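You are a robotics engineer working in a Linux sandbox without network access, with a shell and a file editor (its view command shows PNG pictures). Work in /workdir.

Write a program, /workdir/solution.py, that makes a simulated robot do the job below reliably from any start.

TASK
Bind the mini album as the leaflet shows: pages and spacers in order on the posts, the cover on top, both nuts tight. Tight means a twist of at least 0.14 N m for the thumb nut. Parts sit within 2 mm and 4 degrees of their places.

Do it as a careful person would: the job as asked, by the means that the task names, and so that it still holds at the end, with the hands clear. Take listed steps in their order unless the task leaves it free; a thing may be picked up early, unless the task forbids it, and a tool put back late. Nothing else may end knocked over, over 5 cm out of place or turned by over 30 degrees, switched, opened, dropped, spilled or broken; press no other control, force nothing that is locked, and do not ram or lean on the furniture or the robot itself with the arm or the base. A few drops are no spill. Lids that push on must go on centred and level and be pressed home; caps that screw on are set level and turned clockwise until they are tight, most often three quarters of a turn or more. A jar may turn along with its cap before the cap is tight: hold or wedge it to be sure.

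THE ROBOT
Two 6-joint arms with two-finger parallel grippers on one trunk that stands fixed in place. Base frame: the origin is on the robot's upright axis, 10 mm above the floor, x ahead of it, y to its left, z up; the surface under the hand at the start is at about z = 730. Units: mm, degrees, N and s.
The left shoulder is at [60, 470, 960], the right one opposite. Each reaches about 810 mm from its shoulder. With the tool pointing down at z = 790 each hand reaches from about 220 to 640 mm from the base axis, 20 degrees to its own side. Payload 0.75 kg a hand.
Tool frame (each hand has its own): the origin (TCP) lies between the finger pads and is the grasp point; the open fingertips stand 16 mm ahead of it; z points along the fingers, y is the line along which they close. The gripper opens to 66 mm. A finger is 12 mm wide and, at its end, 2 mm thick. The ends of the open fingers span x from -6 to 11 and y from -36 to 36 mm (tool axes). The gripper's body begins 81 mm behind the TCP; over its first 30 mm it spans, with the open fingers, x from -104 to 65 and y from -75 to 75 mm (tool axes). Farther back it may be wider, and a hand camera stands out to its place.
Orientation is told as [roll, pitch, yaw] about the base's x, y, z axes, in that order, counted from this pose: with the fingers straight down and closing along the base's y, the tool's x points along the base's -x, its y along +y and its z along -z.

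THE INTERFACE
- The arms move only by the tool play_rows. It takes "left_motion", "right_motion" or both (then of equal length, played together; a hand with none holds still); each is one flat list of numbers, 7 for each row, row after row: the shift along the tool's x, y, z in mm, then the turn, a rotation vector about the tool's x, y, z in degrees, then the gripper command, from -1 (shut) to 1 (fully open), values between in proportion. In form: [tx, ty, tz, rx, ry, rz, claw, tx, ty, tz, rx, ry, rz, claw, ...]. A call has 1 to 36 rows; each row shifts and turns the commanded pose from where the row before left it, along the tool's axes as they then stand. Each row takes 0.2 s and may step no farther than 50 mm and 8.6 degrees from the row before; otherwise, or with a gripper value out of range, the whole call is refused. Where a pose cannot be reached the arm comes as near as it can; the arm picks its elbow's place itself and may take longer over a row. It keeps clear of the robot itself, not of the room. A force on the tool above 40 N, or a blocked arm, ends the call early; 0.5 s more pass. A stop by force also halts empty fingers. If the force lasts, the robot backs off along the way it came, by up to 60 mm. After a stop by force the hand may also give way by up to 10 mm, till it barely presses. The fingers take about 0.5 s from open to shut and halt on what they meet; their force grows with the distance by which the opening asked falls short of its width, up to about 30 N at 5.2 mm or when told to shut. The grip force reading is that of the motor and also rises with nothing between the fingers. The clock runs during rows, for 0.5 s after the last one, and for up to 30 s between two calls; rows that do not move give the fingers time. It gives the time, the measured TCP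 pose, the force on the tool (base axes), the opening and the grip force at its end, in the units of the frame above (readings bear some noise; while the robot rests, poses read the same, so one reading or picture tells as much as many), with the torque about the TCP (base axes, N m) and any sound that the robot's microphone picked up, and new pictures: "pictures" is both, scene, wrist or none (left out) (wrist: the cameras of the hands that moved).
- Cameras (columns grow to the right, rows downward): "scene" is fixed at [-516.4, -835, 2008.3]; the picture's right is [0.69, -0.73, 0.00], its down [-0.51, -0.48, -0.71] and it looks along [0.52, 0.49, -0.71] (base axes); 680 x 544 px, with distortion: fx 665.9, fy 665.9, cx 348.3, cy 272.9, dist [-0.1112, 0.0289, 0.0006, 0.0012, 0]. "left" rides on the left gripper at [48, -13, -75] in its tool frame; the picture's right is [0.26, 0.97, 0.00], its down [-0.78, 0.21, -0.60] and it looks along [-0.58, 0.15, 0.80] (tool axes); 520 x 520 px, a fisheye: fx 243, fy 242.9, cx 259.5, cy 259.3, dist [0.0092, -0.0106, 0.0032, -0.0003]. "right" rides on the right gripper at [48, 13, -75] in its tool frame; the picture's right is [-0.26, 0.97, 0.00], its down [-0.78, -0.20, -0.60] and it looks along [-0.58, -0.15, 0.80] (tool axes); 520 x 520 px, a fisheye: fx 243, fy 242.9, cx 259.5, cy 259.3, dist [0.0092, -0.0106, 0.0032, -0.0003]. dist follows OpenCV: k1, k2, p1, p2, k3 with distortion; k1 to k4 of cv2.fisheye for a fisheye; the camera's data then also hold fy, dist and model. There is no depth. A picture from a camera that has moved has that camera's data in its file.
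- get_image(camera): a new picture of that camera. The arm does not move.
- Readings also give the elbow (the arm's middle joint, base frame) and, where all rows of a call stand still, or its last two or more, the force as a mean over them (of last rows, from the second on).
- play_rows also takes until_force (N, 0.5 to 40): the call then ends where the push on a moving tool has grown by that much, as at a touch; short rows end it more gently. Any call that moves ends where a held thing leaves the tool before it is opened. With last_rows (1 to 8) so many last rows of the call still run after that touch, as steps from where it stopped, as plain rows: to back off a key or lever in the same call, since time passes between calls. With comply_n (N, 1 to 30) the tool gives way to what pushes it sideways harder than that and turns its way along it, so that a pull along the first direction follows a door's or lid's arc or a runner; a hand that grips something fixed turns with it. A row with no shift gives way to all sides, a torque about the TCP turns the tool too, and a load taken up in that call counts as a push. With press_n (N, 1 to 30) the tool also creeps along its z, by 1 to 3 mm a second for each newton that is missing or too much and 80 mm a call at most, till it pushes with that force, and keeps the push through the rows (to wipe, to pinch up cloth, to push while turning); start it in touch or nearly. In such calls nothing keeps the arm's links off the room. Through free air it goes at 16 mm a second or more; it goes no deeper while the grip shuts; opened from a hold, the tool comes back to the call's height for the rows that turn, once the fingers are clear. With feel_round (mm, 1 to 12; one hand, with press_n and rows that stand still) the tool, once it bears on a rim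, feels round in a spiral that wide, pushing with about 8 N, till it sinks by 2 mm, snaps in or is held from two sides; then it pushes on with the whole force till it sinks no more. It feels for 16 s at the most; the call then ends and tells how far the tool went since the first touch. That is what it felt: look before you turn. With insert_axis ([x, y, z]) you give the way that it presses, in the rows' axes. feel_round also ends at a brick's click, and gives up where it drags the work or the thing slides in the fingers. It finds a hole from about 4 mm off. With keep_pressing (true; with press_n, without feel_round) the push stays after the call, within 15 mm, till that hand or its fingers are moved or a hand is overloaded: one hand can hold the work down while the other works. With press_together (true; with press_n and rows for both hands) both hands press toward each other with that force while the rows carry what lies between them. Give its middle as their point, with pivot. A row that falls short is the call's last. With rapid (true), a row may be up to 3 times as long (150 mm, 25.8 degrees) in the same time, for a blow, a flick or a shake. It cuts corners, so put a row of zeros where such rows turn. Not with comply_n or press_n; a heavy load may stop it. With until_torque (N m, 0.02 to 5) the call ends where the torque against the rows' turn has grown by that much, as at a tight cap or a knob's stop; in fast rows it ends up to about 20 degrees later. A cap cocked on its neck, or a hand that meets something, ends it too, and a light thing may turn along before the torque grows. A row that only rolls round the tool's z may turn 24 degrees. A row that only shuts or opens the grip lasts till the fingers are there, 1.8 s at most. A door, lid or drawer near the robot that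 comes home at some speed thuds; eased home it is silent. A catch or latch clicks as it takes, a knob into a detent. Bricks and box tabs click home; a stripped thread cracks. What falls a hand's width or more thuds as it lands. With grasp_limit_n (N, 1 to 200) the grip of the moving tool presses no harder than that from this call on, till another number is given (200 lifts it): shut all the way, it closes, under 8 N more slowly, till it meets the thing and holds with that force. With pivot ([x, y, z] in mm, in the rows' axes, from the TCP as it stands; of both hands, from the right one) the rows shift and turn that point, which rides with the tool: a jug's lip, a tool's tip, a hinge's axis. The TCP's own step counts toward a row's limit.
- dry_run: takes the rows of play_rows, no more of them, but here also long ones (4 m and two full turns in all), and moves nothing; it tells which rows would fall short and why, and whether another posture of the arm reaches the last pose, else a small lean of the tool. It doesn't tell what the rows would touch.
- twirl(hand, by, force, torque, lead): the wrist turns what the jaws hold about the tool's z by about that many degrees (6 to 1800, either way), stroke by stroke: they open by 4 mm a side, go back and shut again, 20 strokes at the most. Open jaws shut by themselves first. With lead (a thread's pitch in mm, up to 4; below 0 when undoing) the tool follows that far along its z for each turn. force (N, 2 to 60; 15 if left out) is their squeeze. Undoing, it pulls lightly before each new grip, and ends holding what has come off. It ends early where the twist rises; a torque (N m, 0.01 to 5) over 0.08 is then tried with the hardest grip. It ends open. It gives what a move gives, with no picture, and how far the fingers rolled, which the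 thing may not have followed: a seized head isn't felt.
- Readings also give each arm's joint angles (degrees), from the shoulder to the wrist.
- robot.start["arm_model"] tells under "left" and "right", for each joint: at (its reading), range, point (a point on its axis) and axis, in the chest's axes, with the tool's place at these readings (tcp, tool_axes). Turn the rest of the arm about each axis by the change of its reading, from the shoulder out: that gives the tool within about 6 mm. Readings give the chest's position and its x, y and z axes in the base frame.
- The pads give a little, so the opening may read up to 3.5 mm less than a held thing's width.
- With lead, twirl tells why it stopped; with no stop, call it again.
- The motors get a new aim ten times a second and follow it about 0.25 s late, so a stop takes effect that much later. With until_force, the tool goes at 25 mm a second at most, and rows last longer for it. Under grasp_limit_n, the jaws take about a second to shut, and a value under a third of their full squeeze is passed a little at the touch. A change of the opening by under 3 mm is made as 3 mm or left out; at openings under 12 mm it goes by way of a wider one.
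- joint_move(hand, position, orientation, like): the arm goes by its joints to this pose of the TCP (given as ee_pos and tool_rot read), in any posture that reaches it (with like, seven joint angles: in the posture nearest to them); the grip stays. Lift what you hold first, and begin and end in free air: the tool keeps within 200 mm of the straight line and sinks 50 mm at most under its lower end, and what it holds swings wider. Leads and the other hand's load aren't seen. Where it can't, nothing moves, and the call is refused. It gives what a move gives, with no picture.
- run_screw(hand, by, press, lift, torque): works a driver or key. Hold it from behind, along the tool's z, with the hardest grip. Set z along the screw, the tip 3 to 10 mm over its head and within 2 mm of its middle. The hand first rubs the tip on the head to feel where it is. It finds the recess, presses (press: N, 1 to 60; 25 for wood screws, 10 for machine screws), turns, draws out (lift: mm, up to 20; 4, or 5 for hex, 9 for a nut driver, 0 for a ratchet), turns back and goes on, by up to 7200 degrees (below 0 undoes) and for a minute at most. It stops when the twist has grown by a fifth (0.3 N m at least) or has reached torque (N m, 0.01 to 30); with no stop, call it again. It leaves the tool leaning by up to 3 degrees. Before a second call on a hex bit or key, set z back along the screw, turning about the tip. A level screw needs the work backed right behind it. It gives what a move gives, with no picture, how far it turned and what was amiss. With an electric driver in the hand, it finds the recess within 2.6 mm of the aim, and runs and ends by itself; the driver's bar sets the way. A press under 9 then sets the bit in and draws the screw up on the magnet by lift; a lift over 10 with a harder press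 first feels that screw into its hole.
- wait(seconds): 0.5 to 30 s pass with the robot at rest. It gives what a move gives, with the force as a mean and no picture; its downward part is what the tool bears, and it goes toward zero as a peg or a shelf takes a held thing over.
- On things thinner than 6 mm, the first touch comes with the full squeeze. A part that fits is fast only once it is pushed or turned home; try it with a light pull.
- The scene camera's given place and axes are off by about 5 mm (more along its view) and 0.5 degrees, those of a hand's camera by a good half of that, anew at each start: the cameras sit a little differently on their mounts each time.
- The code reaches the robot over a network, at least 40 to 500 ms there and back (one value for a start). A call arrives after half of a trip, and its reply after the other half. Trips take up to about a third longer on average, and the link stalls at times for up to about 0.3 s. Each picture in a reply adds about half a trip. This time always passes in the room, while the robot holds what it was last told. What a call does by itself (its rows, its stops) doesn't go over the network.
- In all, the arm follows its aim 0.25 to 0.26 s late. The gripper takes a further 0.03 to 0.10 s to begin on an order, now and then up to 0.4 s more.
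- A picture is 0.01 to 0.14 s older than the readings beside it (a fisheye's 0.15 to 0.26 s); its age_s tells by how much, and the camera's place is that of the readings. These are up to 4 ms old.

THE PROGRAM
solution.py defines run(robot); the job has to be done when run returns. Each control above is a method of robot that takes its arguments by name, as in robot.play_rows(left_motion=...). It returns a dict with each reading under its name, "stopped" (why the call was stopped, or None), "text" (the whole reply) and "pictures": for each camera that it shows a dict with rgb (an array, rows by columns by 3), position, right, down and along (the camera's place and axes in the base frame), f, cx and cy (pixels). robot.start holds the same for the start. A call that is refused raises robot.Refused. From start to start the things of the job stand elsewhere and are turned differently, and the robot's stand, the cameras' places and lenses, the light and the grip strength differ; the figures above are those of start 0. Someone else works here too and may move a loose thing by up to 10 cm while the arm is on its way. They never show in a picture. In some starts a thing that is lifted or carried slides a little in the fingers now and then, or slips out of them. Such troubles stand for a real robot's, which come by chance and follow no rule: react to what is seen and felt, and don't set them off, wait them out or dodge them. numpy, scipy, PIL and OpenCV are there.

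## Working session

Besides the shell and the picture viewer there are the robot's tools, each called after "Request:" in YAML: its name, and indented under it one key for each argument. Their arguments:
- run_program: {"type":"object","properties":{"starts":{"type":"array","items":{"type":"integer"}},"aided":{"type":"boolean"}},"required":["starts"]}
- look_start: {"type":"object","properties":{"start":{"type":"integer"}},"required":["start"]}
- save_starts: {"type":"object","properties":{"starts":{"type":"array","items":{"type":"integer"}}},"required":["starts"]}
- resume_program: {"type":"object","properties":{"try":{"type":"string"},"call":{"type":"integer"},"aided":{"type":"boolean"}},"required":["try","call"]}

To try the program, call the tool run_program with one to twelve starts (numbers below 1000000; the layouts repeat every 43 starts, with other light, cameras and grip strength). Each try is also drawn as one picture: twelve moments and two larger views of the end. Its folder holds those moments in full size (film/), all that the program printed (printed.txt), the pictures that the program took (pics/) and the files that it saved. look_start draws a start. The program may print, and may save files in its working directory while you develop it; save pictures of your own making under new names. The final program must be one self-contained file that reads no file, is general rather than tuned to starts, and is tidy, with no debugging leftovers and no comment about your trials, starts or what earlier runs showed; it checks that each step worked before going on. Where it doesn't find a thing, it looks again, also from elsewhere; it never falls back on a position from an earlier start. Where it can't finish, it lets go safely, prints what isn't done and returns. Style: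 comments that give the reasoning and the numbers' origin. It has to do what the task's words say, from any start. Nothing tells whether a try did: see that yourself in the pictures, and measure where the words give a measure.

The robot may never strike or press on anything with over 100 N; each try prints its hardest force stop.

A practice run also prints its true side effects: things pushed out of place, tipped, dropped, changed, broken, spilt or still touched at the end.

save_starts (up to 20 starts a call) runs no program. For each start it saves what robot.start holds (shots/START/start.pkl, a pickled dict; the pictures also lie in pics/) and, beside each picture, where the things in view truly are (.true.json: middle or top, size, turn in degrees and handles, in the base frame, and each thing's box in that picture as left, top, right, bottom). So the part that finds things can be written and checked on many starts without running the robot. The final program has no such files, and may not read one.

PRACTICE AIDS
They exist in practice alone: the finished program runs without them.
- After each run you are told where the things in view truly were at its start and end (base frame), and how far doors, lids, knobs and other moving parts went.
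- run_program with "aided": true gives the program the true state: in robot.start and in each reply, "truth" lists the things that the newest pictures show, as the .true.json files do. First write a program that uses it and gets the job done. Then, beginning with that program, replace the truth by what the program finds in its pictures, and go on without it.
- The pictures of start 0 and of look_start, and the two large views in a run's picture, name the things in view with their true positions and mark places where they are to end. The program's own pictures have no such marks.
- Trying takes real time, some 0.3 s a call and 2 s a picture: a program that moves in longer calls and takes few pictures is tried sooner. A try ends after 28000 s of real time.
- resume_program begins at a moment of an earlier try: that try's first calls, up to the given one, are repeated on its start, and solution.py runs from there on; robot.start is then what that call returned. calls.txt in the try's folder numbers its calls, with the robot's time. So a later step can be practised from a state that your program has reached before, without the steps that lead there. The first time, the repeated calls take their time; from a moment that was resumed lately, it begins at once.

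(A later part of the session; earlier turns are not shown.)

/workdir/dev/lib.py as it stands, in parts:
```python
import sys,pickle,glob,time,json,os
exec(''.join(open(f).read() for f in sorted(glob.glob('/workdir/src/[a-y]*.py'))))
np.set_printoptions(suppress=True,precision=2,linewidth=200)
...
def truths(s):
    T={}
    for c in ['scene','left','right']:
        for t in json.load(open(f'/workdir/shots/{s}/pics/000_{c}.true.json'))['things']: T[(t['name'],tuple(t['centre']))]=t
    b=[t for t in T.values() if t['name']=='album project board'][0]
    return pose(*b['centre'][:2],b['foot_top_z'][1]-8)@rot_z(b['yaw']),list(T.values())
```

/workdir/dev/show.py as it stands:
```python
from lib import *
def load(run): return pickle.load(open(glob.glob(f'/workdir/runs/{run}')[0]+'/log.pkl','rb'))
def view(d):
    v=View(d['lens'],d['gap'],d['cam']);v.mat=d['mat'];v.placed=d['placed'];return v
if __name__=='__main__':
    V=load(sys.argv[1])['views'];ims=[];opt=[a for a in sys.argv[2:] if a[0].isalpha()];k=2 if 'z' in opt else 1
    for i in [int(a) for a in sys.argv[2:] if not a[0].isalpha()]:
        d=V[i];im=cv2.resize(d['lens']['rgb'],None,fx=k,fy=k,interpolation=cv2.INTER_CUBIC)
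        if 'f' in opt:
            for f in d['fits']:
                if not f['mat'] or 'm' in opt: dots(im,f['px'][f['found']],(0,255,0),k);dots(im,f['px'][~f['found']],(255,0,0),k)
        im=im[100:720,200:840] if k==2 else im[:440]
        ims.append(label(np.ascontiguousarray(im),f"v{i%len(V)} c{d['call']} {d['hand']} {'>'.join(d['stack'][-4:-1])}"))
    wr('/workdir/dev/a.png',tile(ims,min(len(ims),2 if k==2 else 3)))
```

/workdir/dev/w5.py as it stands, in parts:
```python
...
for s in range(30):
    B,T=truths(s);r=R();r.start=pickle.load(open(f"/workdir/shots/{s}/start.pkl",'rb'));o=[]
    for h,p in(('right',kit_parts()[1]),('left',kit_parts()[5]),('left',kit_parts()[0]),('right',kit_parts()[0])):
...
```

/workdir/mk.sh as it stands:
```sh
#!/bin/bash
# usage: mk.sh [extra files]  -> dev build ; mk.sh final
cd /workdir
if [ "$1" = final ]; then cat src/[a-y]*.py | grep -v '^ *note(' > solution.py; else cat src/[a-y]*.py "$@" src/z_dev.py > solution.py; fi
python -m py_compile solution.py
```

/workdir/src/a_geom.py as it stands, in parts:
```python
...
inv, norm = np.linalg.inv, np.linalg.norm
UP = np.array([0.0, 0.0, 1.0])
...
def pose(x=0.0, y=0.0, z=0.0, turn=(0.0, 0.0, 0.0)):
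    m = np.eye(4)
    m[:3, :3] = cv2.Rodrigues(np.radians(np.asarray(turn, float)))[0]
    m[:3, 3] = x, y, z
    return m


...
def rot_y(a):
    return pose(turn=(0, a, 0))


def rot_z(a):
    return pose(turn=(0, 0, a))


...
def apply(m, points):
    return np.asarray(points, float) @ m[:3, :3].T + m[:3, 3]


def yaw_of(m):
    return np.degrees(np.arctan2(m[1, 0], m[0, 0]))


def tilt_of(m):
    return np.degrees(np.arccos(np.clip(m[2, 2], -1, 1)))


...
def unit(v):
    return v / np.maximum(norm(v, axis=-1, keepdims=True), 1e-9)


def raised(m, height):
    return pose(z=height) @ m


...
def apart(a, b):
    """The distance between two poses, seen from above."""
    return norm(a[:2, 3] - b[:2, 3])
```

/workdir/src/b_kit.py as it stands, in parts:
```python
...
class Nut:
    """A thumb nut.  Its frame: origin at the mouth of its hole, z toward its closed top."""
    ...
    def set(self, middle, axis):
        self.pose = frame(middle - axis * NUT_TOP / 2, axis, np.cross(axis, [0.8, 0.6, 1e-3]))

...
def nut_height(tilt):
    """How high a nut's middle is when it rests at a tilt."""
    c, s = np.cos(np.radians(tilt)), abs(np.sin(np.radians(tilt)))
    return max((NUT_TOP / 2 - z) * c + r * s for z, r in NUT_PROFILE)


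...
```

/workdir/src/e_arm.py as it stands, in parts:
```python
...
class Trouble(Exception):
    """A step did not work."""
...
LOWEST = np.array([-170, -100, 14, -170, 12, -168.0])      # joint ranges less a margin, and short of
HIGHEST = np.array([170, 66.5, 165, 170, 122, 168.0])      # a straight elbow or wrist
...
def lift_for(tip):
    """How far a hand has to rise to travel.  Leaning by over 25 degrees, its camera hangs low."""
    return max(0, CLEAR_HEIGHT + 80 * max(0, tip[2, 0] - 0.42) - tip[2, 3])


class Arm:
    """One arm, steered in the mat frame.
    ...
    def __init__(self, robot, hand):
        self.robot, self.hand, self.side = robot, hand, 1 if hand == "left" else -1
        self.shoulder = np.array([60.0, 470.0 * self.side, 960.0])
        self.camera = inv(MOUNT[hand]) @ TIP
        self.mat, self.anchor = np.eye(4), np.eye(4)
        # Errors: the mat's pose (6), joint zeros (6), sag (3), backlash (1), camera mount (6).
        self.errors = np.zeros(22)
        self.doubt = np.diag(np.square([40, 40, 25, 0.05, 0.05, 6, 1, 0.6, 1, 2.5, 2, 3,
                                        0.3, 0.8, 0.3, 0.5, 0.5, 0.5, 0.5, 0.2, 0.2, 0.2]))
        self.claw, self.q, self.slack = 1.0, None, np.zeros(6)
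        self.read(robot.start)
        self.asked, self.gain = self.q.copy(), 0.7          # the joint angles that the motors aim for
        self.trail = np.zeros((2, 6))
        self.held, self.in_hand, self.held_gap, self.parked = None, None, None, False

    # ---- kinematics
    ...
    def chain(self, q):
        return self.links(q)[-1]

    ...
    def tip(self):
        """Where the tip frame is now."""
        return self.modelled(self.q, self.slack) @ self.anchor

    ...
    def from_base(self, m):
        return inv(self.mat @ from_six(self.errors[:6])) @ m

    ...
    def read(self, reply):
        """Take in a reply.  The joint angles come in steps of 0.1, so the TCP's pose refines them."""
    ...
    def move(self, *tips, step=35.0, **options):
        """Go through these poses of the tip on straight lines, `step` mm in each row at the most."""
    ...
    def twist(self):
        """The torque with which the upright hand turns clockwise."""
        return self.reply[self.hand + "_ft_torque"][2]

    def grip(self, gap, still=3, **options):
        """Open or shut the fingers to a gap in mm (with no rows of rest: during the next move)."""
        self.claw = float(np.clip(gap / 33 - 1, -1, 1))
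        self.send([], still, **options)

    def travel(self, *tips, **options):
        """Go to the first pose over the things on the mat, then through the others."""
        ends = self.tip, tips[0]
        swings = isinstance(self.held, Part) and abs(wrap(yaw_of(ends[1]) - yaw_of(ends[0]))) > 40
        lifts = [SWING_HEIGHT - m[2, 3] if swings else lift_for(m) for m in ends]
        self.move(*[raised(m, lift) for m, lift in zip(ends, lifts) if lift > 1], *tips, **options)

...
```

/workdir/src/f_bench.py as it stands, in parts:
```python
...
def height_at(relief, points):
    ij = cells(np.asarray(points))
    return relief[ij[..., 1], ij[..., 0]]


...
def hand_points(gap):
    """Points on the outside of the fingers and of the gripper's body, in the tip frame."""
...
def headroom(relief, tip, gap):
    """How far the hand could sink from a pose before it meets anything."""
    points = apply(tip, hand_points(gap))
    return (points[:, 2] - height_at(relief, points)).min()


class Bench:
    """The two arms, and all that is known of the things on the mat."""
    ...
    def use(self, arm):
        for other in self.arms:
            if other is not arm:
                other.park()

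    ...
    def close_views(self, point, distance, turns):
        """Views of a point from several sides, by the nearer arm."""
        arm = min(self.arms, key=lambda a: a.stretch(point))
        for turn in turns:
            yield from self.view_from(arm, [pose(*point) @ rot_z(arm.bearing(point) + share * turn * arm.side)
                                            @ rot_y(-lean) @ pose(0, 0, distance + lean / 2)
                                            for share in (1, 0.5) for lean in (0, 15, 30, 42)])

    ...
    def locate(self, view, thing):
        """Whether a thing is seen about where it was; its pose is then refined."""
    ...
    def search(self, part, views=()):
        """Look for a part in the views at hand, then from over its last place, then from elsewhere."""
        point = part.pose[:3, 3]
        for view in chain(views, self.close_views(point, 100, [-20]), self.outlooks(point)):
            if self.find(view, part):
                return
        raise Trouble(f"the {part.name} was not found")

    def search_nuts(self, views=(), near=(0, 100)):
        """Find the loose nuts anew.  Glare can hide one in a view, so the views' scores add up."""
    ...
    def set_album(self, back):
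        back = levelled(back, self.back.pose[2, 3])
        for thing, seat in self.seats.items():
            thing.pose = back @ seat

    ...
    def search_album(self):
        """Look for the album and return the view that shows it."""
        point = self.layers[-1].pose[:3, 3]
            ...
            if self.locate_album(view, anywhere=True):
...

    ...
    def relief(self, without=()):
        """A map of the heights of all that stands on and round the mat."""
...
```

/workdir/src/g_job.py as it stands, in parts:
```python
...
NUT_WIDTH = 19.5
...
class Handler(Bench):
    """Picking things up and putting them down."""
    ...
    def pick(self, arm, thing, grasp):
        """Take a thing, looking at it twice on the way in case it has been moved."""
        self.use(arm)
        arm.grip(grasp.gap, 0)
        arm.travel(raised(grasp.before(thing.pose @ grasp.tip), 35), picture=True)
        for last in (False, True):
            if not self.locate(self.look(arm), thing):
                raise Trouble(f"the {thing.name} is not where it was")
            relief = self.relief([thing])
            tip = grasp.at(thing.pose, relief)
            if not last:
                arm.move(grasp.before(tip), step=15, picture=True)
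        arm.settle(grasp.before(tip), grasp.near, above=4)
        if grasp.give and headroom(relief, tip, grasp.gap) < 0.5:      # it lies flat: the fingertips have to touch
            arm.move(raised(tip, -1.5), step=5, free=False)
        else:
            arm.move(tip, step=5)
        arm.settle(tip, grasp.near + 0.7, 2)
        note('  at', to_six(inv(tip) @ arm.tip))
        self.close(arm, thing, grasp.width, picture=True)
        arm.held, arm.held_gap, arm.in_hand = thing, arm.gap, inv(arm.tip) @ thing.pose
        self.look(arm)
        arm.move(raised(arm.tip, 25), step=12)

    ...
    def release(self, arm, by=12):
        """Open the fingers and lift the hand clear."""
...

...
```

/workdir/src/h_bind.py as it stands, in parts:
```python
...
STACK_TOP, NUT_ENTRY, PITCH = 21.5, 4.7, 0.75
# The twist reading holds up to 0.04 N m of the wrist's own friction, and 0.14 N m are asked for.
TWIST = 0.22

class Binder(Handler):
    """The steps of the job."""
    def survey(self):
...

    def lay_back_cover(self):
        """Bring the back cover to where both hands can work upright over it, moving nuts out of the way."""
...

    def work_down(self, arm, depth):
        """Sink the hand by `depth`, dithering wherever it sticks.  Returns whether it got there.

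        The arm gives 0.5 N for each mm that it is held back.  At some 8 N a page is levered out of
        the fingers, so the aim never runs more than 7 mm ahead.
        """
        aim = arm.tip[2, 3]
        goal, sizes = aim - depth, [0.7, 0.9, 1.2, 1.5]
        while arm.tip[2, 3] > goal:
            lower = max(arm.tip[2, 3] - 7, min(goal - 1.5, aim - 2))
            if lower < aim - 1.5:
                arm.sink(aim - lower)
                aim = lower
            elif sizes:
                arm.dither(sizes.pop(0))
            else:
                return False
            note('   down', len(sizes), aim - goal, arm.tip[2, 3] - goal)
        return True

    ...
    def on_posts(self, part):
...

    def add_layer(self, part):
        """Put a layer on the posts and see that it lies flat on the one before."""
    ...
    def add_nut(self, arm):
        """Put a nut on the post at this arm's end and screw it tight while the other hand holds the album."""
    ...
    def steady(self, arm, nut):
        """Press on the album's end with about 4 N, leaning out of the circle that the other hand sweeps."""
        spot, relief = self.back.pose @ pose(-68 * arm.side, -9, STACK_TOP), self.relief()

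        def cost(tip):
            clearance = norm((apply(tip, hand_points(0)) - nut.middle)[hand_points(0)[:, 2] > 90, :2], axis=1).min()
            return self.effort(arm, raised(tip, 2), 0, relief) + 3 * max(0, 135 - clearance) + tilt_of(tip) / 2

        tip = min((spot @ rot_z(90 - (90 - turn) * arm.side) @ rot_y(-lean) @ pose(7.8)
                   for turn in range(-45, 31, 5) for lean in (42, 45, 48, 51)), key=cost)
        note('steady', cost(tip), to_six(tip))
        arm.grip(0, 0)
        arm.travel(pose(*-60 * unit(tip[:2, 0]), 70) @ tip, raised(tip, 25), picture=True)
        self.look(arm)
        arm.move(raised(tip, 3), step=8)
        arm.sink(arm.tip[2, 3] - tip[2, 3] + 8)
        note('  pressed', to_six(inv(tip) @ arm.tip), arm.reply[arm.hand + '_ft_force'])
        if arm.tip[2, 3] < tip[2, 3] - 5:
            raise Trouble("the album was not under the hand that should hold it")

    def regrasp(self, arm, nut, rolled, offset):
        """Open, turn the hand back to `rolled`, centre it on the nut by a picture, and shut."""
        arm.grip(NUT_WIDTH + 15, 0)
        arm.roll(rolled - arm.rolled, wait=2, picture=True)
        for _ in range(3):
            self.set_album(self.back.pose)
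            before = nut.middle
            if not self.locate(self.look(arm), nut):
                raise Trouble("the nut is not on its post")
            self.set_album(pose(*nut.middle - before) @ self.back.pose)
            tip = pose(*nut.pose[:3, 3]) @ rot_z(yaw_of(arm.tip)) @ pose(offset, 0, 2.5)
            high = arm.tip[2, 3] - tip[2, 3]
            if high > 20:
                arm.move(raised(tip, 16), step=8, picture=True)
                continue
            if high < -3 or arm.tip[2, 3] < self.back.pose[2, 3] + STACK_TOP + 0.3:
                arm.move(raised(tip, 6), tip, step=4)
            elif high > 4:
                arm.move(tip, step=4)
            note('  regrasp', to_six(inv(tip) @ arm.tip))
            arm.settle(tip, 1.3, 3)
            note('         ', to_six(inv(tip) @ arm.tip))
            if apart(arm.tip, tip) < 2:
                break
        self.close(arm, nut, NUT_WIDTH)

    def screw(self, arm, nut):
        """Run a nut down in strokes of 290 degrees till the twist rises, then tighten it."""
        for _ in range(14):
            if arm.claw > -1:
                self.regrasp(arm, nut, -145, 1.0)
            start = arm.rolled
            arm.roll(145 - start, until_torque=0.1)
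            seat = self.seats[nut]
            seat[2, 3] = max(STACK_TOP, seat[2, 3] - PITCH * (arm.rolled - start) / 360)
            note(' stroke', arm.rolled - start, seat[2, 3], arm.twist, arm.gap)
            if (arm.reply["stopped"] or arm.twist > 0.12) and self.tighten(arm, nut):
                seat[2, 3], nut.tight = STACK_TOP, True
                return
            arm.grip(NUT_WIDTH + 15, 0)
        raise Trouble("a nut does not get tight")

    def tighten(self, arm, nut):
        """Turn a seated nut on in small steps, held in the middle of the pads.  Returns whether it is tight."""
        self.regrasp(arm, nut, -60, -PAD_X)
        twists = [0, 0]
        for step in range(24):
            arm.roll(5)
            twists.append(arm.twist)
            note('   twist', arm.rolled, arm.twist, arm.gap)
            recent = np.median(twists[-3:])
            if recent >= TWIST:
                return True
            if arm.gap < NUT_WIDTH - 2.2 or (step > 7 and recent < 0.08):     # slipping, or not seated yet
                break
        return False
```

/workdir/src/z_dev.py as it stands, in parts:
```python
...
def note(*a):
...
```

```bash
cd /workdir && cat > src/i_run.py <<'E'


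# ---------------------------------------------------------------- the whole job

ATTEMPTS = 12                      # troubles in a row, with nothing gained, before giving up


class Job(Binder):
    """The steps in their order, taken up again after a trouble."""

    def undone(self):
        nuts = 2 - sum(nut.tight for nut in self.nuts if nut in self.seats)
        return ([f"the {part.name} is not on the posts" for part in self.parts if part not in self.seats]
                + [f"{nuts} of the 2 nuts not tight"] * (nuts > 0))

    def work(self):
        if len(self.layers) == 1 and not self.on_posts(self.parts[1]):
            self.lay_back_cover()
        for part in self.parts:
            if part not in self.seats:
                self.add_layer(part)
        for arm in self.arms:
            self.add_nut(arm)
        self.check_album()

    def check_album(self):
        """See the album, and each nut that should be on it."""
        views = [self.search_album()]
        for nut in [nut for nut in self.nuts if nut in self.seats]:
            place = nut.pose
            if not any(self.locate(view, nut) and apart(nut.pose, place) < 4
                       for view in chain(views, self.close_views(nut.middle, 50, (45, -45)))):
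                del self.seats[nut]
                raise Trouble("a nut is not on its post")

    def let_go(self):
        """Free both hands and lift them.  What is still held goes back to where it was taken."""
        for arm in self.arms:
            if arm.held and abs(arm.gap - arm.held_gap) > 5 and arm.gap < 2:
                arm.held = None
            if not arm.held:
                if arm.claw < -0.9 and arm.gap > 2:
                    arm.grip(arm.gap + 12)
                if lift_for(arm.tip) > 1:
                    arm.move(raised(arm.tip, lift_for(arm.tip)), step=15)
        for arm in self.arms:
            if arm.held:
                self.use(arm)
                try:
                    arm.travel(raised(arm.taken_at, 25), step=25)
                    arm.move(raised(arm.taken_at, 2), step=8, free=False)
                finally:
                    self.release(arm)

    def recover(self):
        """Look anew for what the next step needs."""
        self.let_go()
        if len(self.layers) == 1:
            self.search(self.back)
        else:
            self.check_album()
        if len(self.layers) < len(self.parts):
            self.search(self.parts[len(self.layers)])
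        if len(self.layers) in (1, len(self.parts)):
            self.search_nuts()


def run(robot):
    job, surveyed, attempts, trouble = Job(robot), False, 0, None
    while attempts < ATTEMPTS:
        before = job.undone()
        try:
            if surveyed:
                job.recover()
            else:
                job.survey()
            surveyed = True
            job.work()
            trouble = None
            break
        except (Trouble, robot.Refused) as error:
            note('TROUBLE', error, [f.name for f in traceback.extract_tb(error.__traceback__)])
            trouble, attempts = error, attempts + 1 if job.undone() == before else 1
            print(f"Trying again: {error}.")
    try:
        job.let_go()
        job.use(None)
    except (Trouble, robot.Refused) as error:
        print(f"The hands could not be drawn back: {error}.")
    if trouble:
        print("Not done:", "; ".join(job.undone() + [str(trouble)]) + ".")
    else:
        print("The album is bound and both nuts are tight.")
E
python - <<'E'
import re
def sub(f,a,b):
    s=open(f).read(); assert s.count(a)==1,(f,a,s.count(a)); open(f,'w').write(s.replace(a,b))
sub('src/e_arm.py',"        self.held, self.in_hand, self.held_gap, self.parked = None, None, None, False\n","        self.held = self.in_hand = self.held_gap = self.taken_at = None\n        self.parked = False\n")
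sub('src/g_job.py',"        arm.held, arm.held_gap, arm.in_hand = thing, arm.gap, inv(arm.tip) @ thing.pose\n","        arm.held, arm.held_gap, arm.taken_at = thing, arm.gap, arm.tip\n        arm.in_hand = inv(arm.tip) @ thing.pose\n")
sub('src/h_bind.py',"TWIST = 0.22","TWIST = 0.25")
sub('src/h_bind.py',"if arm.gap < NUT_WIDTH - 2.2 or","if arm.gap < NUT_WIDTH - 2.8 or")
sub('src/h_bind.py',"if high < -3 or arm.tip[2, 3] < self.back.pose[2, 3] + STACK_TOP + 0.3:","if high < -3 or arm.tip[2, 3] < self.back.pose[2, 3] + STACK_TOP + 1.5:")
sub('src/i_run.py',"if arm.held and abs(arm.gap - arm.held_gap) > 5 and arm.gap < 2:","if arm.held and arm.gap < 2:")
E
cat > dev/sub.py <<'E'
def sub(f,a,b):
    f='/workdir/src/'+f
    s=open(f).read(); assert s.count(a)==1,(f,a,s.count(a)); open(f,'w').write(s.replace(a,b))
E
./mk.sh
```

```text
(no output)
```

Request:
run_program:
  starts: [4]

```text
start 4: the program ran to its end; ended at 512 s after 171 calls; force stops 0; side effects: none; picture: runs/034_start4/film.png
truly, at the start (base frame, mm): album back cover middle [488.0, 20.0, 764.0], turned -76.0 degrees; album page middle [585.0, -167.0, 752.0], turned -76.0 degrees; spacer strip middle [321.0, 188.0, 750.0], turned -76.0 degrees; album page middle [395.0, 207.0, 752.0], turned -76.0 degrees; spacer strip middle [423.0, -209.0, 750.0], turned -76.0 degrees; album page middle [482.0, 230.0, 750.0], turned -76.0 degrees; album front cover middle [501.0, -189.0, 750.0], turned -76.0 degrees; thumb nut middle [316.0, -126.0, 747.0], turned -164.0 degrees; thumb nut middle [339.0, -160.0, 747.0], turned 20.0 degrees; album project board middle [430.0, 5.0, 740.0], turned -76.0 degrees
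truly, at the end (base frame, mm): album back cover middle [313.0, -2.0, 756.0], turned -75.0 degrees; album page middle [585.0, -167.0, 752.0], turned -76.0 degrees; spacer strip middle [321.0, 188.0, 750.0], turned -76.0 degrees; album page middle [395.0, 207.0, 752.0], turned -76.0 degrees; spacer strip middle [423.0, -209.0, 750.0], turned -76.0 degrees; album page middle [482.0, 230.0, 750.0], turned -76.0 degrees; album front cover middle [501.0, -189.0, 750.0], turned -76.0 degrees; thumb nut middle [316.0, -126.0, 747.0], turned -164.0 degrees; thumb nut middle [339.0, -160.0, 747.0], turned 20.0 degrees; battery light bar middle [653.0, -542.0, 749.0], turned -76.0 degrees; tree layer middle [698.0, -530.0, 791.0], turned -76.0 degrees
Trying again: the blue page is out of reach.
Trying again: the blue page is out of reach.
Trying again: the blue page is out of reach.
Trying again: the blue page is out of reach.
Trying again: the blue page is out of reach.
Trying again: the blue page is out of reach.
Trying again: the blue page is out of reach.
Trying again: the blue page is out of reach.
Trying again: the blue page is out of reach.
Trying again: the blue page is out of reach.
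Trying again: the blue page is out of reach.
Trying again: the blue page is out of reach.
Not done: the blue page is not on the posts; the first spacer is not on the posts; the yellow page is not on the posts; the second spacer is not on the posts; the green page is not on the posts; the front cover is not on the posts; 2 of the 2 nuts not tight; the blue page is out of reach.
```

```bash
cd /workdir && head -50 runs/034_start4/notes.txt | cut -c1-220; cat dev/y7.py; cat dev/tab3.py
```

```text
[c2 v0] mat left 0.80 0.75 208.49 [427.99  20.14 732.05   1.82   2.36 -76.24]
[c4 v1] mat right 0.92 0.89 247.43 [427.74   2.99 740.15  -0.75   1.31 -76.57]
[c4 v1]   locate front cover 1.00 0.98 125.60 [ 0.08  0.32 -0.03 -0.    0.   -0.05]
[c4 v1]   locate green page 1.00 0.99 173.27 [-0.22  0.11  0.04 -0.01  0.    0.04]
[c4 v1]   locate second spacer 1.00 0.97 94.57 [-0.03 -0.09 -0.02  0.   -0.   -0.07]
[c4 v1]   locate yellow page 1.00 0.98 188.65 [-0.02 -0.04  0.05  0.    0.01 -0.01]
[c4 v1]   locate first spacer 1.00 0.97 92.84 [ 0.05  0.12 -0.01 -0.    0.   -0.01]
[c4 v1]   locate blue page 1.00 0.99 142.53 [ 0.15  0.46  0.01 -0.03 -0.   -0.05]
[c4 v1]   locate back cover 0.92 0.96 59.57 [-0.28  0.64 -0.02 -0.   -0.01  0.09]
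[c4 v1]   spot [ 135.98 -130.15    7.  ] 0.97 0.55 458.49
[c4 v1]   spot [  97.92 -143.24    7.  ] 0.97 0.74 435.54
[c4 v1]   spot [ -52.78 -141.65    7.  ] 0.85 0.08 352.30
[c4 v1]   spot [  5.96 111.5    7.  ] 0.71 0.15 380.95
[c4 v1]   spot [ 21.96 143.52   7.  ] 0.67 0.04 401.28
[c4 v1]   spot [  98.73 -143.11    7.  ] 1.00 1.42 310.06
[c4 v1]   spot [ 136.6  -130.26    7.  ] 1.00 1.33 301.66
[c4 v1]   spot [ 169.35 -212.42   -2.  ] 0.53 -0.54 322.29
[c4 v1]   spot [ 236.03 -285.74   -2.  ] 0.52 0.11 355.83
[c4 v1]   spot [-61.97  83.14  15.  ] 0.51 -0.24 426.38
[c4 v1]   nuts [(array([  98.73, -143.11,    7.  ]), np.float64(1.76)), (array([ 136.6 , -130.26,    7.  ]), np.float64(1.49))]
[c4 v1] # lay_back_cover
[c4 v1] site [ -24. -116.    0.] 543.79 [ -24. -116.    0.] 543.79 653.34 [-0.28 60.64  7.98 -0.   -0.01  0.09]
[c4 v1]   plan back cover 29.32 ('left', array([  2.31,  60.65,   6.22,   0.01, -16.01,   0.09]), array([ -24., -116.,    0.,    0.,    0.,    0.]))
[c6 v2]   locate back cover 0.83 0.80 127.11 [-0.03 -0.71  0.08  0.03 -0.06 -0.14]
[c7 v3]   locate back cover 0.83 0.84 123.24 [-0.32 -0.09  0.08  0.03  0.    0.01]
[c9 v3]   at [ 0.9   1.15  1.29  0.32 -0.03 -0.29]
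[c10 v4]   held 0.80 0.65 [ 0.85  0.48  0.63  0.38 -0.2   0.05]
[c12 v5]   held 0.82 0.83 [ 0.01 -0.    0.08 -0.05 -0.3  -0.01]
[c16 v6]   locate back cover 0.84 0.78 124.67 [ 0.55 -0.11  0.01  0.03  0.03  0.07]
[c16 v6] site [ -24. -116.    0.] 544.17 [ -24. -116.    0.] 544.17 544.35 [ -23.19 -115.5     0.01    0.03    0.03    0.08]
[c16 v6] # add_layer
[c16 v6]   plan blue page inf None
[c16 v6]   plan blue page inf None
[c16 v6] TROUBLE the blue page is out of reach ['run', 'work', 'g', 'add_layer', 'bring_layer', 'relay']
[c18 v7]   locate back cover 0.85 0.78 117.99 [ 0.04  0.04 -0.06  0.02 -0.02  0.03]
[c19 v8]   locate blue page 0.99 0.98 223.85 [ 0.02 -0.25  0.14 -0.04  0.04  0.08]
[c23 v10]   spot [  96.63 -142.87    7.  ] 1.00 1.31 242.86
[c23 v10]   spot [ 135.35 -129.15    7.  ] 0.29 0.45 246.16
[c27 v12]   spot [103.83  17.44  15.  ] 0.23 -0.71 223.86
[c27 v12]   spot [99.94 60.42  7.  ] 0.20 -0.74 238.18
[c29 v13]   spot [  98.77 -143.57    7.  ] 0.92 0.68 332.95
[c29 v13]   spot [ 135.22 -129.24    7.  ] 0.90 0.28 361.11
[c31 v14]   spot [  97.76 -143.55    7.  ] 1.00 1.48 203.77
[c31 v14]   spot [ 135.92 -129.95    7.  ] 1.00 1.46 198.38
[c31 v14]   spot [-83.66   4.53   7.  ] 0.23 -0.74 338.97
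[c31 v14]   spot [90.19  4.44  7.  ] 0.23 -0.64 254.05
[c31 v14]   spot [ 8.36 -2.27 15.  ] 0.21 -0.69 275.05
[c31 v14]   nuts [(array([  96.63, -142.87,    7.  ]), np.float64(2.87)), (array([ 135.92, -129.95,    7.  ]), np.float64(1.59))]
[c31 v14] # lay_back_cover
[c31 v14] site [ -24. -116.    0.] 543.90 [ -24. -116.    0.] 543.90 544.09 [ -23.16 -115.46   -0.06    0.02   -0.02    0.11]
from show import *
import lib
exec(open('state.py').read())
class R: start=pickle.load(open('../shots/2/start.pkl','rb'))
def restore(s, blob):
    d = pickle.loads(blob); s.nuts = [Nut(np.zeros(3)) for _ in d['things'][7:]]; things = s.parts + s.nuts
    for t, x in zip(things, d['things']): t.__dict__.update(x)
    for a, x in zip(s.arms, d['arms']): a.__dict__.update(x); a.held = None if a.held is None else things[a.held]
    s.seats = {things[k]: v for k, v in d['seats'].items()}
    return s
if __name__=='__main__':
  s=restore(Binder(R),STATE);a=s.arms[0];rel=s.relief()
  post=apply(s.back.pose,[55,18,0])
  for lean in (35,45,52):
   for az in (-20,0,20,35):
    for roll in (0,90):
        T=s.back.pose@pose(-72,-10,22)@rot_z(az)@rot_y(-lean)@rot_z(roll);P=apply(T,hand_points(0));T=raised(T,22-P[:,2].min());P=apply(T,hand_points(0))
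        print(lean,az,roll,a.joints_for(T).round(),round(a.room(T)),round(norm((P-post)[P[:,2]>100,:2],axis=1).min()),round((P[:,2]-height_at(rel,P))[hand_points(0)[:,2]>50].min()))
import json,pickle,numpy as np
SL,SR=np.array([60,470]),np.array([60,-470])
for s in range(30):
    T={}
    for c in ['scene','left','right']:
        for t in json.load(open(f'shots/{s}/pics/000_{c}.true.json'))['things']:
            T[(t['name'],tuple(t['centre']))]=t
    b=[t for t in T.values() if t['name']=='album project board'][0]
    a=np.radians(b['yaw']);R=np.array([[np.cos(a),-np.sin(a)],[np.sin(a),np.cos(a)]])
    W=lambda x,y:R@[x,y]+b['centre'][:2]
    d=lambda p,S:int(np.linalg.norm(p-S))
    best=min((max(d(W(x,y),SL),d(W(x,y),SR)),x,y) for x in range(-200,201,5) for y in range(-125,-30,5) if abs(x)<=30 or y<=-115)
    mid=min((max(d(W(x,y),SL),d(W(x,y),SR)),x,y) for x in range(-30,31,5) for y in [-70])
    print(f"{s:2d} yaw {b['yaw']+90:4.0f} blue {d(W(205,110),SR)} cover {d(W(205,20),SR)} spR {d(W(205,-60),SR)} green {d(W(-205,110),SL)} yel {d(W(-205,20),SL)} spL {d(W(-205,-60),SL)} pad {d(W(0,60),SL)}/{d(W(0,60),SR)} site {best} {W(*best[1:]).round()} mid {mid[0]}",'nuts',[(min(d(np.array(t['centre'][:2]),S) for S in(SL,SR)),t['tilt']) for t in T.values() if t['name']=='thumb nut'])
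```

```bash
cd /workdir && cat > dev/sim.py <<'E'
"""Kinematic dry run with perfect perception."""
import sys,pickle,glob,time,json,os,traceback
LOG=[]
def note(*a): LOG.append(" ".join(f"{x:.2f}" if isinstance(x,(float,np.floating)) else str(x) for x in a))
exec(''.join(open(f).read() for f in sorted(glob.glob('/workdir/src/[a-y]*.py'))))
np.set_printoptions(suppress=True,precision=1,linewidth=200)
def truths(s):
    T={}
    for c in ['scene','left','right']:
        for t in json.load(open(f'/workdir/shots/{s}/pics/000_{c}.true.json'))['things']: T[(t['name'],tuple(t['centre']))]=t
    b=[t for t in T.values() if t['name']=='album project board'][0]
    return pose(*b['centre'][:2],b['foot_top_z'][1]-8)@rot_z(b['yaw']),list(T.values())
class V: placed=True
class R:
    class Refused(Exception): pass
W={}
def play(self,rows,picture=False,**o):
    self.parked=False;W['calls']+=1
    self.reply=dict(stopped=None,**{self.hand+'_ft_torque':[0,0,.3 if abs(rows[-1][5])==5 or W['turn']>2100 else 0] if rows else [0]*3,self.hand+'_ft_force':0})
    if rows and o.get('until_torque'): W['turn']+=sum(r[5] for r in rows)
    self.q=self.asked.copy(); 
    if self.claw>-1: self.gap=(self.claw+1)*33
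    elif not W.get('in'+self.hand): self.gap=0
    if self.claw>-1: W['in'+self.hand]=False
_send=Arm.send
def send(self,aims,still=0,picture=False,**o):
    job=W['job'];q0=self.q.copy()
    if len(aims):
        rel=job.relief([self.held]+W.get('target',[]));worst=(99,None);near=999;wh=99
        other=job.arms[self.side>0];op=apply(other.tip,hand_points(66))
        gap=round(self.gap if self.claw==-1 else (self.claw+1)*33)
        for q in aims:
            self.q=np.array(q);t=self.tip
            h=headroom(rel,t,gap)
            if self.held:
                b=self.held.bodies[0];P=np.array([[x,y,z] for x in np.linspace(b[:,0].min(),b[:,0].max(),25) for y in np.linspace(b[:,1].min(),b[:,1].max(),7) for z in (0,b[:,2].max())])*(1 if self.held in job.parts else [.6,.6,1])
                P=apply(t@self.in_hand,P);hh=(P[:,2]-height_at(rel,P))
                st=[f.name for f in traceback.extract_stack()]
                if 'work_down' not in st: wh=min(wh,hh.min())
            if h<worst[0]: worst=(h,t[:3,3])
            near=min(near,norm(apply(t,hand_points(66))[:,None]-op,axis=-1).min())
            lim=min((q-LOWEST).min(),(HIGHEST-q).min())
        if worst[0]<-3.5 or wh<-2 or near<45: W['warn'].append(f"{self.hand} {'>'.join(f.name for f in traceback.extract_stack()[4:-2])} hand {worst[0]:.0f} {worst[1]} held {wh:.0f} other {near:.0f}")
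    self.q=q0;_send(self,aims,still,picture,**o)
Arm.play=play;Arm.send=send
Arm.friction=lambda s,q:(np.zeros(6),np.zeros(6))
def calibrate(s,arm):
    arm.mat=W['mat'];s.use(arm);arm.move(arm.from_base(pose(380,150*arm.side,960)@rot_z(-90*arm.side)));return V
def look(s,arm):
    W['pics']+=1
    if arm.held: arm.held.pose=arm.tip@arm.in_hand
    return V
def search(s,part,views=()):
    if not views: assert list(s.close_views(part.pose[:3,3],100,[-20])) or W['warn'].append('no close view '+part.name) or 1
def search_nuts(s,*a): s.nuts=W['nuts']
def examine(s,nut):
    n=len(list(s.close_views(nut.middle,50,(45,-60,-10))))
    if n<3: W['warn'].append(f'examine {n} views')
    if n<2: raise Trouble('few views')
_put=Handler.put
def put(s,arm,place):
    t=arm.held;W['target']=[t];_put(s,arm,place);W['target']=[]
    if t in s.nuts:
        m,a=t.middle,t.pose[:3,2];tilt=tilt_of(t.pose)
        a=UP if tilt<22 else -UP if tilt>140 else unit(a*[1,1,0]) if tilt>62 else unit(a*[1,1,0])*np.sin(np.radians(43))+UP*np.cos(np.radians(43))
        m[2]=height_at(s.relief([t]),m)+nut_height(np.degrees(np.arccos(a[2])));t.set(m,a)
        W['steps'].append(f'->{tilt:.0f}')
_pick=Handler.pick
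def pick(s,arm,thing,grasp):
    t=thing.pose@grasp.tip
    W['steps'].append(f"{thing.name[:3]}:{arm.hand[0]}{tilt_of(t):.0f}"+('T' if grasp.width==40 else ''))
    W['target']=[thing];_pick(s,arm,thing,grasp);W['target']=[];W['turn']=0
def close(s,arm,thing,width,**o): W['in'+arm.hand]=True;arm.claw=-1;arm.gap=width-1
def measure_layer(s,arm,part,seat): part.pose=s.back.pose@seat
def locate_album(s,view,anywhere=False): s.set_album(s.back.pose);return True
Bench.calibrate,Bench.look,Bench.search,Bench.search_nuts,Bench.examine,Bench.locate,Bench.locate_album=calibrate,look,search,search_nuts,examine,lambda *a:True,locate_album
Handler.put,Handler.pick,Handler.close,Binder.measure_layer=put,pick,close,measure_layer
def sim(s,jitter=None):
    mat,T=truths(s);R.start=pickle.load(open(f'/workdir/shots/{s}/start.pkl','rb'))
    rnd=np.random.default_rng(jitter or s);job=Job(R);nuts=[]
    for t in T:
        p=apply(inv(mat),t['centre'])
        if t['name']=='thumb nut':
            n=Nut(p);out=np.degrees(np.arctan2(p[1],0)) if abs(p[1])>150 and t['tilt']<60 else rnd.uniform(0,360)
            p[2]=p[2] if t['tilt']%180>3 else height_at(job.relief(job.parts),p)+7 if job.arms[0].__dict__.update(mat=mat) or job.arms[1].__dict__.update(mat=mat) or 1 else 0
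            n.set(p,(rot_z(out)@rot_y(t['tilt']))[:3,2]);nuts.append(n)
        if t['name']=='album back cover': job.back.pose=pose(*p[:2],8*(p[2]>20))@rot_z(t['yaw']-yaw_of(mat))
    if jitter: mat=pose(*rnd.normal(0,[12,25]),0)@mat@rot_z(rnd.normal(0,4))
    W.clear();W.update(mat=mat,job=job,nuts=nuts,calls=0,pics=0,warn=[],steps=[],turn=0);LOG.clear()
    for a in job.arms: a.mat=mat
    t=time.time()
    try: job.survey();job.work();job.let_go();job.use(None);res='ok'
    except Trouble as e: res=f'FAIL {e} '+'>'.join(f.name for f in traceback.extract_tb(e.__traceback__)[2:])
    return f"{s:2d} {res} {' '.join(W['steps'])} c{W['calls']} p{W['pics']} {time.time()-t:.0f}s"+''.join('\n      '+w for w in W['warn'][:6])
if __name__=='__main__':
    S=[int(a) for a in sys.argv[1:] if a.isdigit()] or range(30)
    if len(S)==1:
        print(sim(S[0]))
        if 'v' in sys.argv: print('\n'.join(l for l in LOG if not l.startswith('   ')))
    else:
        from multiprocessing import Pool
        for r in Pool(2).imap(sim,S): print(r,flush=True)
E
cd dev && export OMP_NUM_THREADS=1 && python sim.py 2
```

```text
 2 FAIL the album was not under the hand that should hold it add_nut>steady bac:r16 blu:r0 fir:r0 yel:l0 sec:l0 gre:l0 fro:r0 thu:l0 c114 p51 1s
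      left  hand -11 [ -58.7 -104.1   29.1] held 99 other 273
      right steady>travel>move hand 25 [  58.2 -132.5   52. ] held 99 other 37
      right steady>move hand 3 [  58.5 -131.9   30.3] held 99 other 41
      right steady hand -8 [  58.5 -131.9   19.3] held 99 other 40
```

```bash
cd /workdir/dev && python - <<'E'
s=open('sim.py').read()
s=s.replace("Arm.play=play;","""_sink=Arm.sink
def sink(self,d,**o):
    if sys._getframe(1).f_code.co_name=='steady': d-=8
    _sink(self,d,**o)
Arm.sink=sink
Arm.play=play;""")
s=s.replace("op=apply(other.tip,hand_points(66))","op=apply(other.tip,hand_points(round(other.gap)))").replace("norm(apply(t,hand_points(66))[:,None]","norm(apply(t,hand_points(gap))[:,None]")
s=s.replace("[self.held]+W.get('target',[])","[self.held]+W.get('target',[])+[n for n in job.nuts if n in job.seats and norm((n.middle-self.tip[:3,3])[:2])<12]").replace("extract_stack()[4:-2]","extract_stack()[-7:-2]")
open('sim.py','w').write(s)
E
export OMP_NUM_THREADS=1; python sim.py
```

```text
 0 ok bac:r0 blu:r0 fir:r0 yel:l0 sec:l0 gre:l0 fro:r0 thu:r12 ->0 thu:l0 thu:r0 c243 p86 2s
      right work>add_nut>steady>travel>move hand 25 [ 42.6 -62.9  52. ] held 99 other 36
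      right sim>work>add_nut>steady>move hand 3 [ 42.8 -62.3  30.3] held 99 other 41
      right examine>close_views>view_from>travel>move hand -4 [  86.5 -108.9   58.8] held 99 other 365
      examine 2 views
      left work>add_nut>steady>travel>move hand 25 [-81.6 -62.   51.7] held 99 other 33
      left sim>work>add_nut>steady>move hand 3 [-82.1 -61.4  29.9] held 99 other 38
 1 ok bac:r16 blu:r0 fir:r0 yel:l0 sec:l0 gre:l8 fro:r0 thu:l30 ->0 thu:l0 thu:r0 c249 p87 2s
      right work>add_nut>steady>travel>move hand 25 [ 79.3 -92.3  52. ] held 99 other 37
      right sim>work>add_nut>steady>move hand 3 [ 79.6 -91.6  30.3] held 99 other 41
      left work>add_nut>steady>travel>move hand 25 [-45.  -91.6  51.8] held 99 other 32
      left sim>work>add_nut>steady>move hand 3 [-46.  -90.8  29.7] held 99 other 37
      left sim>work>add_nut>steady>sink hand 0 [-46.  -90.8  27. ] held 99 other 43
      right sim>work>add_nut>release>move hand 11 [ 70.1 -66.7  32.1] held 99 other 28
 2 ok bac:r16 blu:r0 fir:r0 yel:l0 sec:l0 gre:l0 fro:r0 thu:l0 thu:r0 c231 p80 2s
      right work>add_nut>steady>travel>move hand 25 [  58.2 -132.5   52. ] held 99 other 37
      right sim>work>add_nut>steady>move hand 3 [  58.5 -131.9   30.3] held 99 other 41
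      right sim>work>add_nut>steady>sink hand 0 [  58.5 -131.9   27.3] held 99 other 45
      left work>add_nut>steady>travel>move hand 25 [ -65.7 -131.2   51.7] held 99 other 33
      left sim>work>add_nut>steady>move hand 3 [ -66.1 -130.6   30. ] held 99 other 37
      left sim>work>add_nut>steady>sink hand 0 [ -66.1 -130.6   27. ] held 99 other 43
 3 ok thu:r0 ->0 bac:l8 blu:r0 fir:r0 yel:l0 sec:l0 gre:l0 fro:r0 thu:r0 ->0 thu:l0 thu:r0 c265 p94 4s
      right work>add_nut>steady>travel>move hand 25 [  84.1 -134.3   52.3] held 99 other 37
      right sim>work>add_nut>steady>move hand 3 [  84.4 -133.6   30.5] held 99 other 42
      right sim>work>add_nut>steady>sink hand 0 [  84.4 -133.6   27.6] held 99 other 44
      left work>add_nut>steady>travel>move hand 25 [ -40.5 -131.3   51.7] held 99 other 33
      left sim>work>add_nut>steady>move hand 3 [ -40.9 -130.7   30. ] held 99 other 37
      left sim>work>add_nut>steady>sink hand 0 [ -40.9 -130.7   27. ] held 99 other 43
 4 FAIL the blue page is out of reach add_layer>bring_layer>relay bac:l16 c14 p5 0s
 5 FAIL a nut is out of reach add_nut>fetch_nut>shift thu:r0 ->0 bac:r0 blu:r0 fir:r0 yel:l0 sec:l0 gre:l0 fro:r0 c115 p51 2s
 6 FAIL a nut is out of reach add_nut>fetch_nut>shift bac:l0 blu:r8 fir:r8 yel:l0 sec:l0 gre:l0 fro:r8 c102 p44 1s
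 7 ok thu:l0 ->0 bac:r0 blu:r0 fir:r0 yel:l0 sec:l0 gre:l0 fro:r0 thu:l0 thu:r0 c249 p87 2s
      right work>add_nut>steady>travel>move hand 25 [  43.7 -121.2   52.3] held 99 other 38
      right sim>work>add_nut>steady>move hand 3 [  43.9 -120.6   30.6] held 99 other 42
      right sim>work>add_nut>steady>sink hand 0 [  43.9 -120.6   27.6] held 99 other 45
      left work>add_nut>steady>travel>move hand 25 [ -80.9 -118.5   51.7] held 99 other 33
      left sim>work>add_nut>steady>move hand 3 [ -81.3 -117.9   30. ] held 99 other 37
      left sim>work>add_nut>steady>sink hand 0 [ -81.3 -117.9   27. ] held 99 other 43
 8 ok thu:l0 ->0 bac:l0 blu:r0 fir:r0 yel:l0 sec:l0 gre:l0 fro:r0 thu:l0 thu:l30 ->0 thu:r0 c265 p94 3s
      right work>add_nut>steady>travel>move hand 25 [  83.4 -129.3   52.3] held 99 other 37
      right sim>work>add_nut>steady>move hand 3 [  83.7 -128.6   30.5] held 99 other 42
      right sim>work>add_nut>steady>sink hand 0 [  83.7 -128.6   27.6] held 99 other 44
      left work>add_nut>steady>travel>move hand 25 [ -41.3 -126.5   51.7] held 99 other 33
      left sim>work>add_nut>steady>move hand 3 [ -41.6 -126.    30. ] held 99 other 37
      left sim>work>add_nut>steady>sink hand 0 [ -41.6 -126.    27. ] held 99 other 43
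 9 ok bac:r8 blu:r0 fir:r0 yel:l0 sec:l0 gre:l0 fro:r0 thu:l37 ->15 thu:l0 thu:r20 ->0 thu:r0 c261 p93 3s
      right work>add_nut>steady>travel>move hand 25 [  84.2 -133.1   52.3] held 99 other 38
      right sim>work>add_nut>steady>move hand 3 [  84.4 -132.4   30.6] held 99 other 42
      right sim>work>add_nut>steady>sink hand 0 [  84.4 -132.4   27.6] held 99 other 45
      examine 2 views
      right fetch_nut>shift>pick>pick>move hand -4 [120.7 210.4  -4. ] held 99 other 441
      left work>add_nut>steady>travel>move hand 25 [ -40.5 -130.4   51.8] held 99 other 33
10 ok thu:r0 ->0 bac:l0 blu:r0 fir:r0 yel:l0 sec:l0 gre:l0 fro:r0 thu:l0 thu:r0 c248 p86 2s
      examine 2 views
      right work>add_nut>steady>travel>move hand 25 [ 80.3 -82.1  51.7] held 99 other 33
      right sim>work>add_nut>steady>move hand 3 [ 81.1 -81.2  29.7] held 99 other 38
      right sim>work>add_nut>steady>sink hand 0 [ 81.1 -81.2  27. ] held 99 other 43
      left work>add_nut>steady>travel>move hand 25 [-44.3 -84.7  52.2] held 99 other 38
      left sim>work>add_nut>steady>move hand 3 [-44.4 -84.1  30.6] held 99 other 42
11 FAIL the blue page is out of reach add_layer>bring_layer>relay thu:r0 ->0 bac:l0 c29 p12 1s
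12 ok bac:l0 blu:r16 fir:r0 yel:l0 sec:l0 gre:l0 fro:r0 thu:l20 ->0 thu:l0 thu:r50 ->5 thu:r0 c263 p93 3s
      right work>add_nut>steady>travel>move hand 25 [ 127.9 -134.1   51.8] held 99 other 33
      right sim>work>add_nut>steady>move hand 3 [ 128.4 -133.6   30. ] held 99 other 37
      right sim>work>add_nut>steady>sink hand 0 [ 128.4 -133.6   27. ] held 99 other 43
      examine 2 views
      left work>add_nut>steady>travel>move hand 25 [   3.3 -137.1   52.3] held 99 other 38
      left sim>work>add_nut>steady>move hand 3 [   3.2 -136.4   30.6] held 99 other 42
13 ok bac:r16 blu:r0 fir:r0 yel:l0 sec:l0 gre:l0 fro:r0 thu:r40 ->0 thu:l0 thu:r0 c248 p87 2s
      right work>add_nut>steady>travel>move hand 25 [ -15.7 -134.5   51.8] held 99 other 33
      right sim>work>add_nut>steady>move hand 3 [ -14.9 -133.6   29.7] held 99 other 37
      right sim>work>add_nut>steady>sink hand 0 [ -14.9 -133.6   27. ] held 99 other 43
      left work>add_nut>steady>travel>move hand 25 [-139.6 -136.1   52. ] held 99 other 37
      left sim>work>add_nut>steady>move hand 3 [-139.8 -135.4   30.3] held 99 other 41
      right sim>work>add_nut>release>move hand 11 [ -24.4 -108.8   32.1] held 99 other 31
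14 FAIL a nut is out of reach add_nut>fetch_nut>shift bac:l16 blu:r0 fir:r0 yel:l0 sec:l0 gre:l0 fro:r0 thu:l0 c169 p63 2s
      right work>add_nut>steady>travel>move hand 25 [ 122.2 -136.7   52. ] held 99 other 37
      right sim>work>add_nut>steady>move hand 3 [ 122.6 -136.1   30.3] held 99 other 41
      right sim>work>add_nut>steady>sink hand 0 [ 122.6 -136.1   27.3] held 99 other 45
15 FAIL the blue page is out of reach add_layer>bring_layer>relay thu:r0 ->0 thu:r0 ->0 bac:l8 c44 p19 1s
16 FAIL the blue page is out of reach add_layer>bring_layer>relay thu:l0 ->0 bac:l0 c29 p12 1s
17 FAIL the green page is out of reach add_layer>bring_layer>relay bac:l0 blu:r0 fir:r0 yel:l16 sec:l0 c71 p29 1s
18 FAIL the green page is out of reach add_layer>bring_layer>relay bac:r8 blu:r0 fir:r0 yel:l8 sec:l0 c69 p29 1s
19 ok bac:l0 blu:r30 fir:r0 yel:l0 sec:l0 gre:l0 fro:r0 thu:l0 thu:l30 ->0 thu:r0 c249 p87 2s
      right work>add_nut>steady>travel>move hand 25 [ 222.3 -136.5   52. ] held 99 other 37
      right sim>work>add_nut>steady>move hand 3 [ 222.9 -135.5   30. ] held 99 other 41
      left work>add_nut>steady>travel>move hand 25 [  98.4 -134.9   51.8] held 99 other 33
      left sim>work>add_nut>steady>move hand 3 [  98.  -134.3   30. ] held 99 other 37
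      left sim>work>add_nut>steady>sink hand 0 [  98.  -134.3   27. ] held 99 other 43
      right work>add_nut>screw>tighten>regrasp hand 3 [ 213.6 -109.7   24.1] held 99 other 43
20 ok bac:r24 blu:r0 fir:r0 yel:l0 sec:l0 gre:l16 fro:r0 thu:l0 thu:r40 ->0 thu:r0 c247 p87 2s
      right work>add_nut>steady>travel>move hand 25 [  90.2 -135.7   52. ] held 99 other 37
      right sim>work>add_nut>steady>move hand 3 [  90.5 -135.    30.3] held 99 other 41
      right sim>work>add_nut>steady>sink hand 0 [  90.5 -135.    27.3] held 99 other 45
      left work>add_nut>steady>travel>move hand 25 [ -33.7 -134.    51.8] held 99 other 33
      left sim>work>add_nut>steady>move hand 3 [ -34.5 -133.2   29.7] held 99 other 37
      left sim>work>add_nut>steady>sink hand 0 [ -34.5 -133.2   27. ] held 99 other 43
21 ok bac:r16 blu:r0 fir:r0 yel:l0 sec:l0 gre:l0 fro:r0 thu:l20 ->0 thu:l0 thu:r0 c248 p87 4s
      right work>add_nut>steady>travel>move hand 25 [  17.3 -135.1   51.8] held 99 other 33
      right sim>work>add_nut>steady>move hand 3 [  17.7 -134.5   30. ] held 99 other 37
      right sim>work>add_nut>steady>sink hand 0 [  17.7 -134.5   27. ] held 99 other 43
      left work>add_nut>steady>travel>move hand 25 [-106.3 -135.2   51.7] held 99 other 33
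      left sim>work>add_nut>steady>move hand 3 [-106.6 -134.6   30. ] held 99 other 37
      left sim>work>add_nut>steady>sink hand 0 [-106.6 -134.6   27. ] held 99 other 43
22 FAIL the blue page is out of reach add_layer>bring_layer>relay bac:r0 c13 p5 0s
23 ok thu:l10 ->0 bac:r0 blu:r0 fir:r0 yel:l0 sec:l0 gre:l16 fro:r0 thu:l0 thu:r0 c249 p87 2s
      right work>add_nut>steady>travel>move hand 25 [-116.4 -138.6   52.3] held 99 other 37
      right sim>work>add_nut>steady>move hand 3 [-116.2 -137.8   30.5] held 99 other 42
      right sim>work>add_nut>steady>sink hand 0 [-116.2 -137.8   27.6] held 99 other 45
      left work>add_nut>steady>travel>move hand 25 [-241.  -134.6   51.7] held 99 other 33
      left sim>work>add_nut>steady>move hand 3 [-241.3 -134.1   30. ] held 99 other 37
      left sim>work>add_nut>steady>sink hand 0 [-241.3 -134.1   27. ] held 99 other 43
24 ok thu:l0 ->0 bac:r16 blu:r0 fir:r0 yel:l0 sec:l0 gre:l0 fro:r0 thu:l0 thu:r0 c250 p87 2s
      right work>add_nut>steady>travel>move hand 25 [  25.5 -135.2   51.7] held 99 other 33
      right sim>work>add_nut>steady>move hand 3 [  25.8 -134.5   30. ] held 99 other 37
      right sim>work>add_nut>steady>sink hand 0 [  25.8 -134.5   27. ] held 99 other 43
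      left work>add_nut>steady>travel>move hand 25 [ -98.1 -135.2   51.7] held 99 other 33
      left sim>work>add_nut>steady>move hand 3 [ -98.4 -134.6   30. ] held 99 other 37
      left sim>work>add_nut>steady>sink hand 0 [ -98.4 -134.6   27. ] held 99 other 43
25 FAIL the blue page is out of reach add_layer>bring_layer>relay thu:l0 ->0 thu:l0 ->0 bac:l0 c44 p19 1s
26 FAIL the green page is out of reach add_layer>bring_layer>relay thu:l0 ->0 bac:r0 blu:r0 fir:r0 yel:l0 sec:l0 c85 p36 1s
27 ok thu:l0 ->0 bac:l0 blu:r0 fir:r0 yel:l0 sec:l0 gre:l16 fro:r0 thu:l0 thu:r10 ->0 thu:r0 c265 p94 3s
      right work>add_nut>steady>travel>move hand 25 [  46.1 -132.4   52. ] held 99 other 36
      right sim>work>add_nut>steady>move hand 3 [  46.6 -131.8   30.3] held 99 other 41
      left work>add_nut>steady>travel>move hand 25 [ -77.7 -130.5   51.8] held 99 other 33
      left sim>work>add_nut>steady>move hand 3 [ -78.5 -129.6   29.7] held 99 other 38
      left sim>work>add_nut>steady>sink hand 0 [ -78.5 -129.6   27. ] held 99 other 43
      right work>add_nut>screw>tighten>regrasp hand 3 [  37.6 -105.6   24.1] held 99 other 44
28 ok thu:r0 ->0 bac:l24 blu:r0 fir:r0 yel:l0 sec:l0 gre:l0 fro:r0 thu:l0 thu:r0 c250 p87 2s
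      right work>add_nut>steady>travel>move hand 25 [ 119.9 -135.5   52. ] held 99 other 36
      right sim>work>add_nut>steady>move hand 3 [ 120.1 -134.8   30.3] held 99 other 41
      right sim>work>add_nut>steady>sink hand 0 [ 120.1 -134.8   27.3] held 99 other 45
      left work>add_nut>steady>travel>move hand 25 [  -4.1 -133.7   51.8] held 99 other 33
      left sim>work>add_nut>steady>move hand 3 [  -4.9 -132.8   29.7] held 99 other 38
      left sim>work>add_nut>steady>sink hand 0 [  -4.9 -132.8   27. ] held 99 other 43
29 ok thu:l0 ->0 thu:r0 ->0 bac:r16 blu:r0 fir:r0 yel:l0 sec:l0 gre:l0 fro:r0 thu:l0 thu:r0 c264 p94 3s
      right work>add_nut>steady>travel>move hand 25 [ 108.4 -137.1   52.2] held 99 other 38
      right sim>work>add_nut>steady>move hand 3 [ 108.5 -136.4   30.6] held 99 other 42
      right sim>work>add_nut>steady>sink hand 0 [ 108.5 -136.4   27.6] held 99 other 45
      left work>add_nut>steady>travel>move hand 25 [ -16.2 -134.4   51.8] held 99 other 33
      left sim>work>add_nut>steady>move hand 3 [ -17.  -133.6   29.7] held 99 other 37
      left sim>work>add_nut>steady>sink hand 0 [ -17.  -133.6   27. ] held 99 other 43
```

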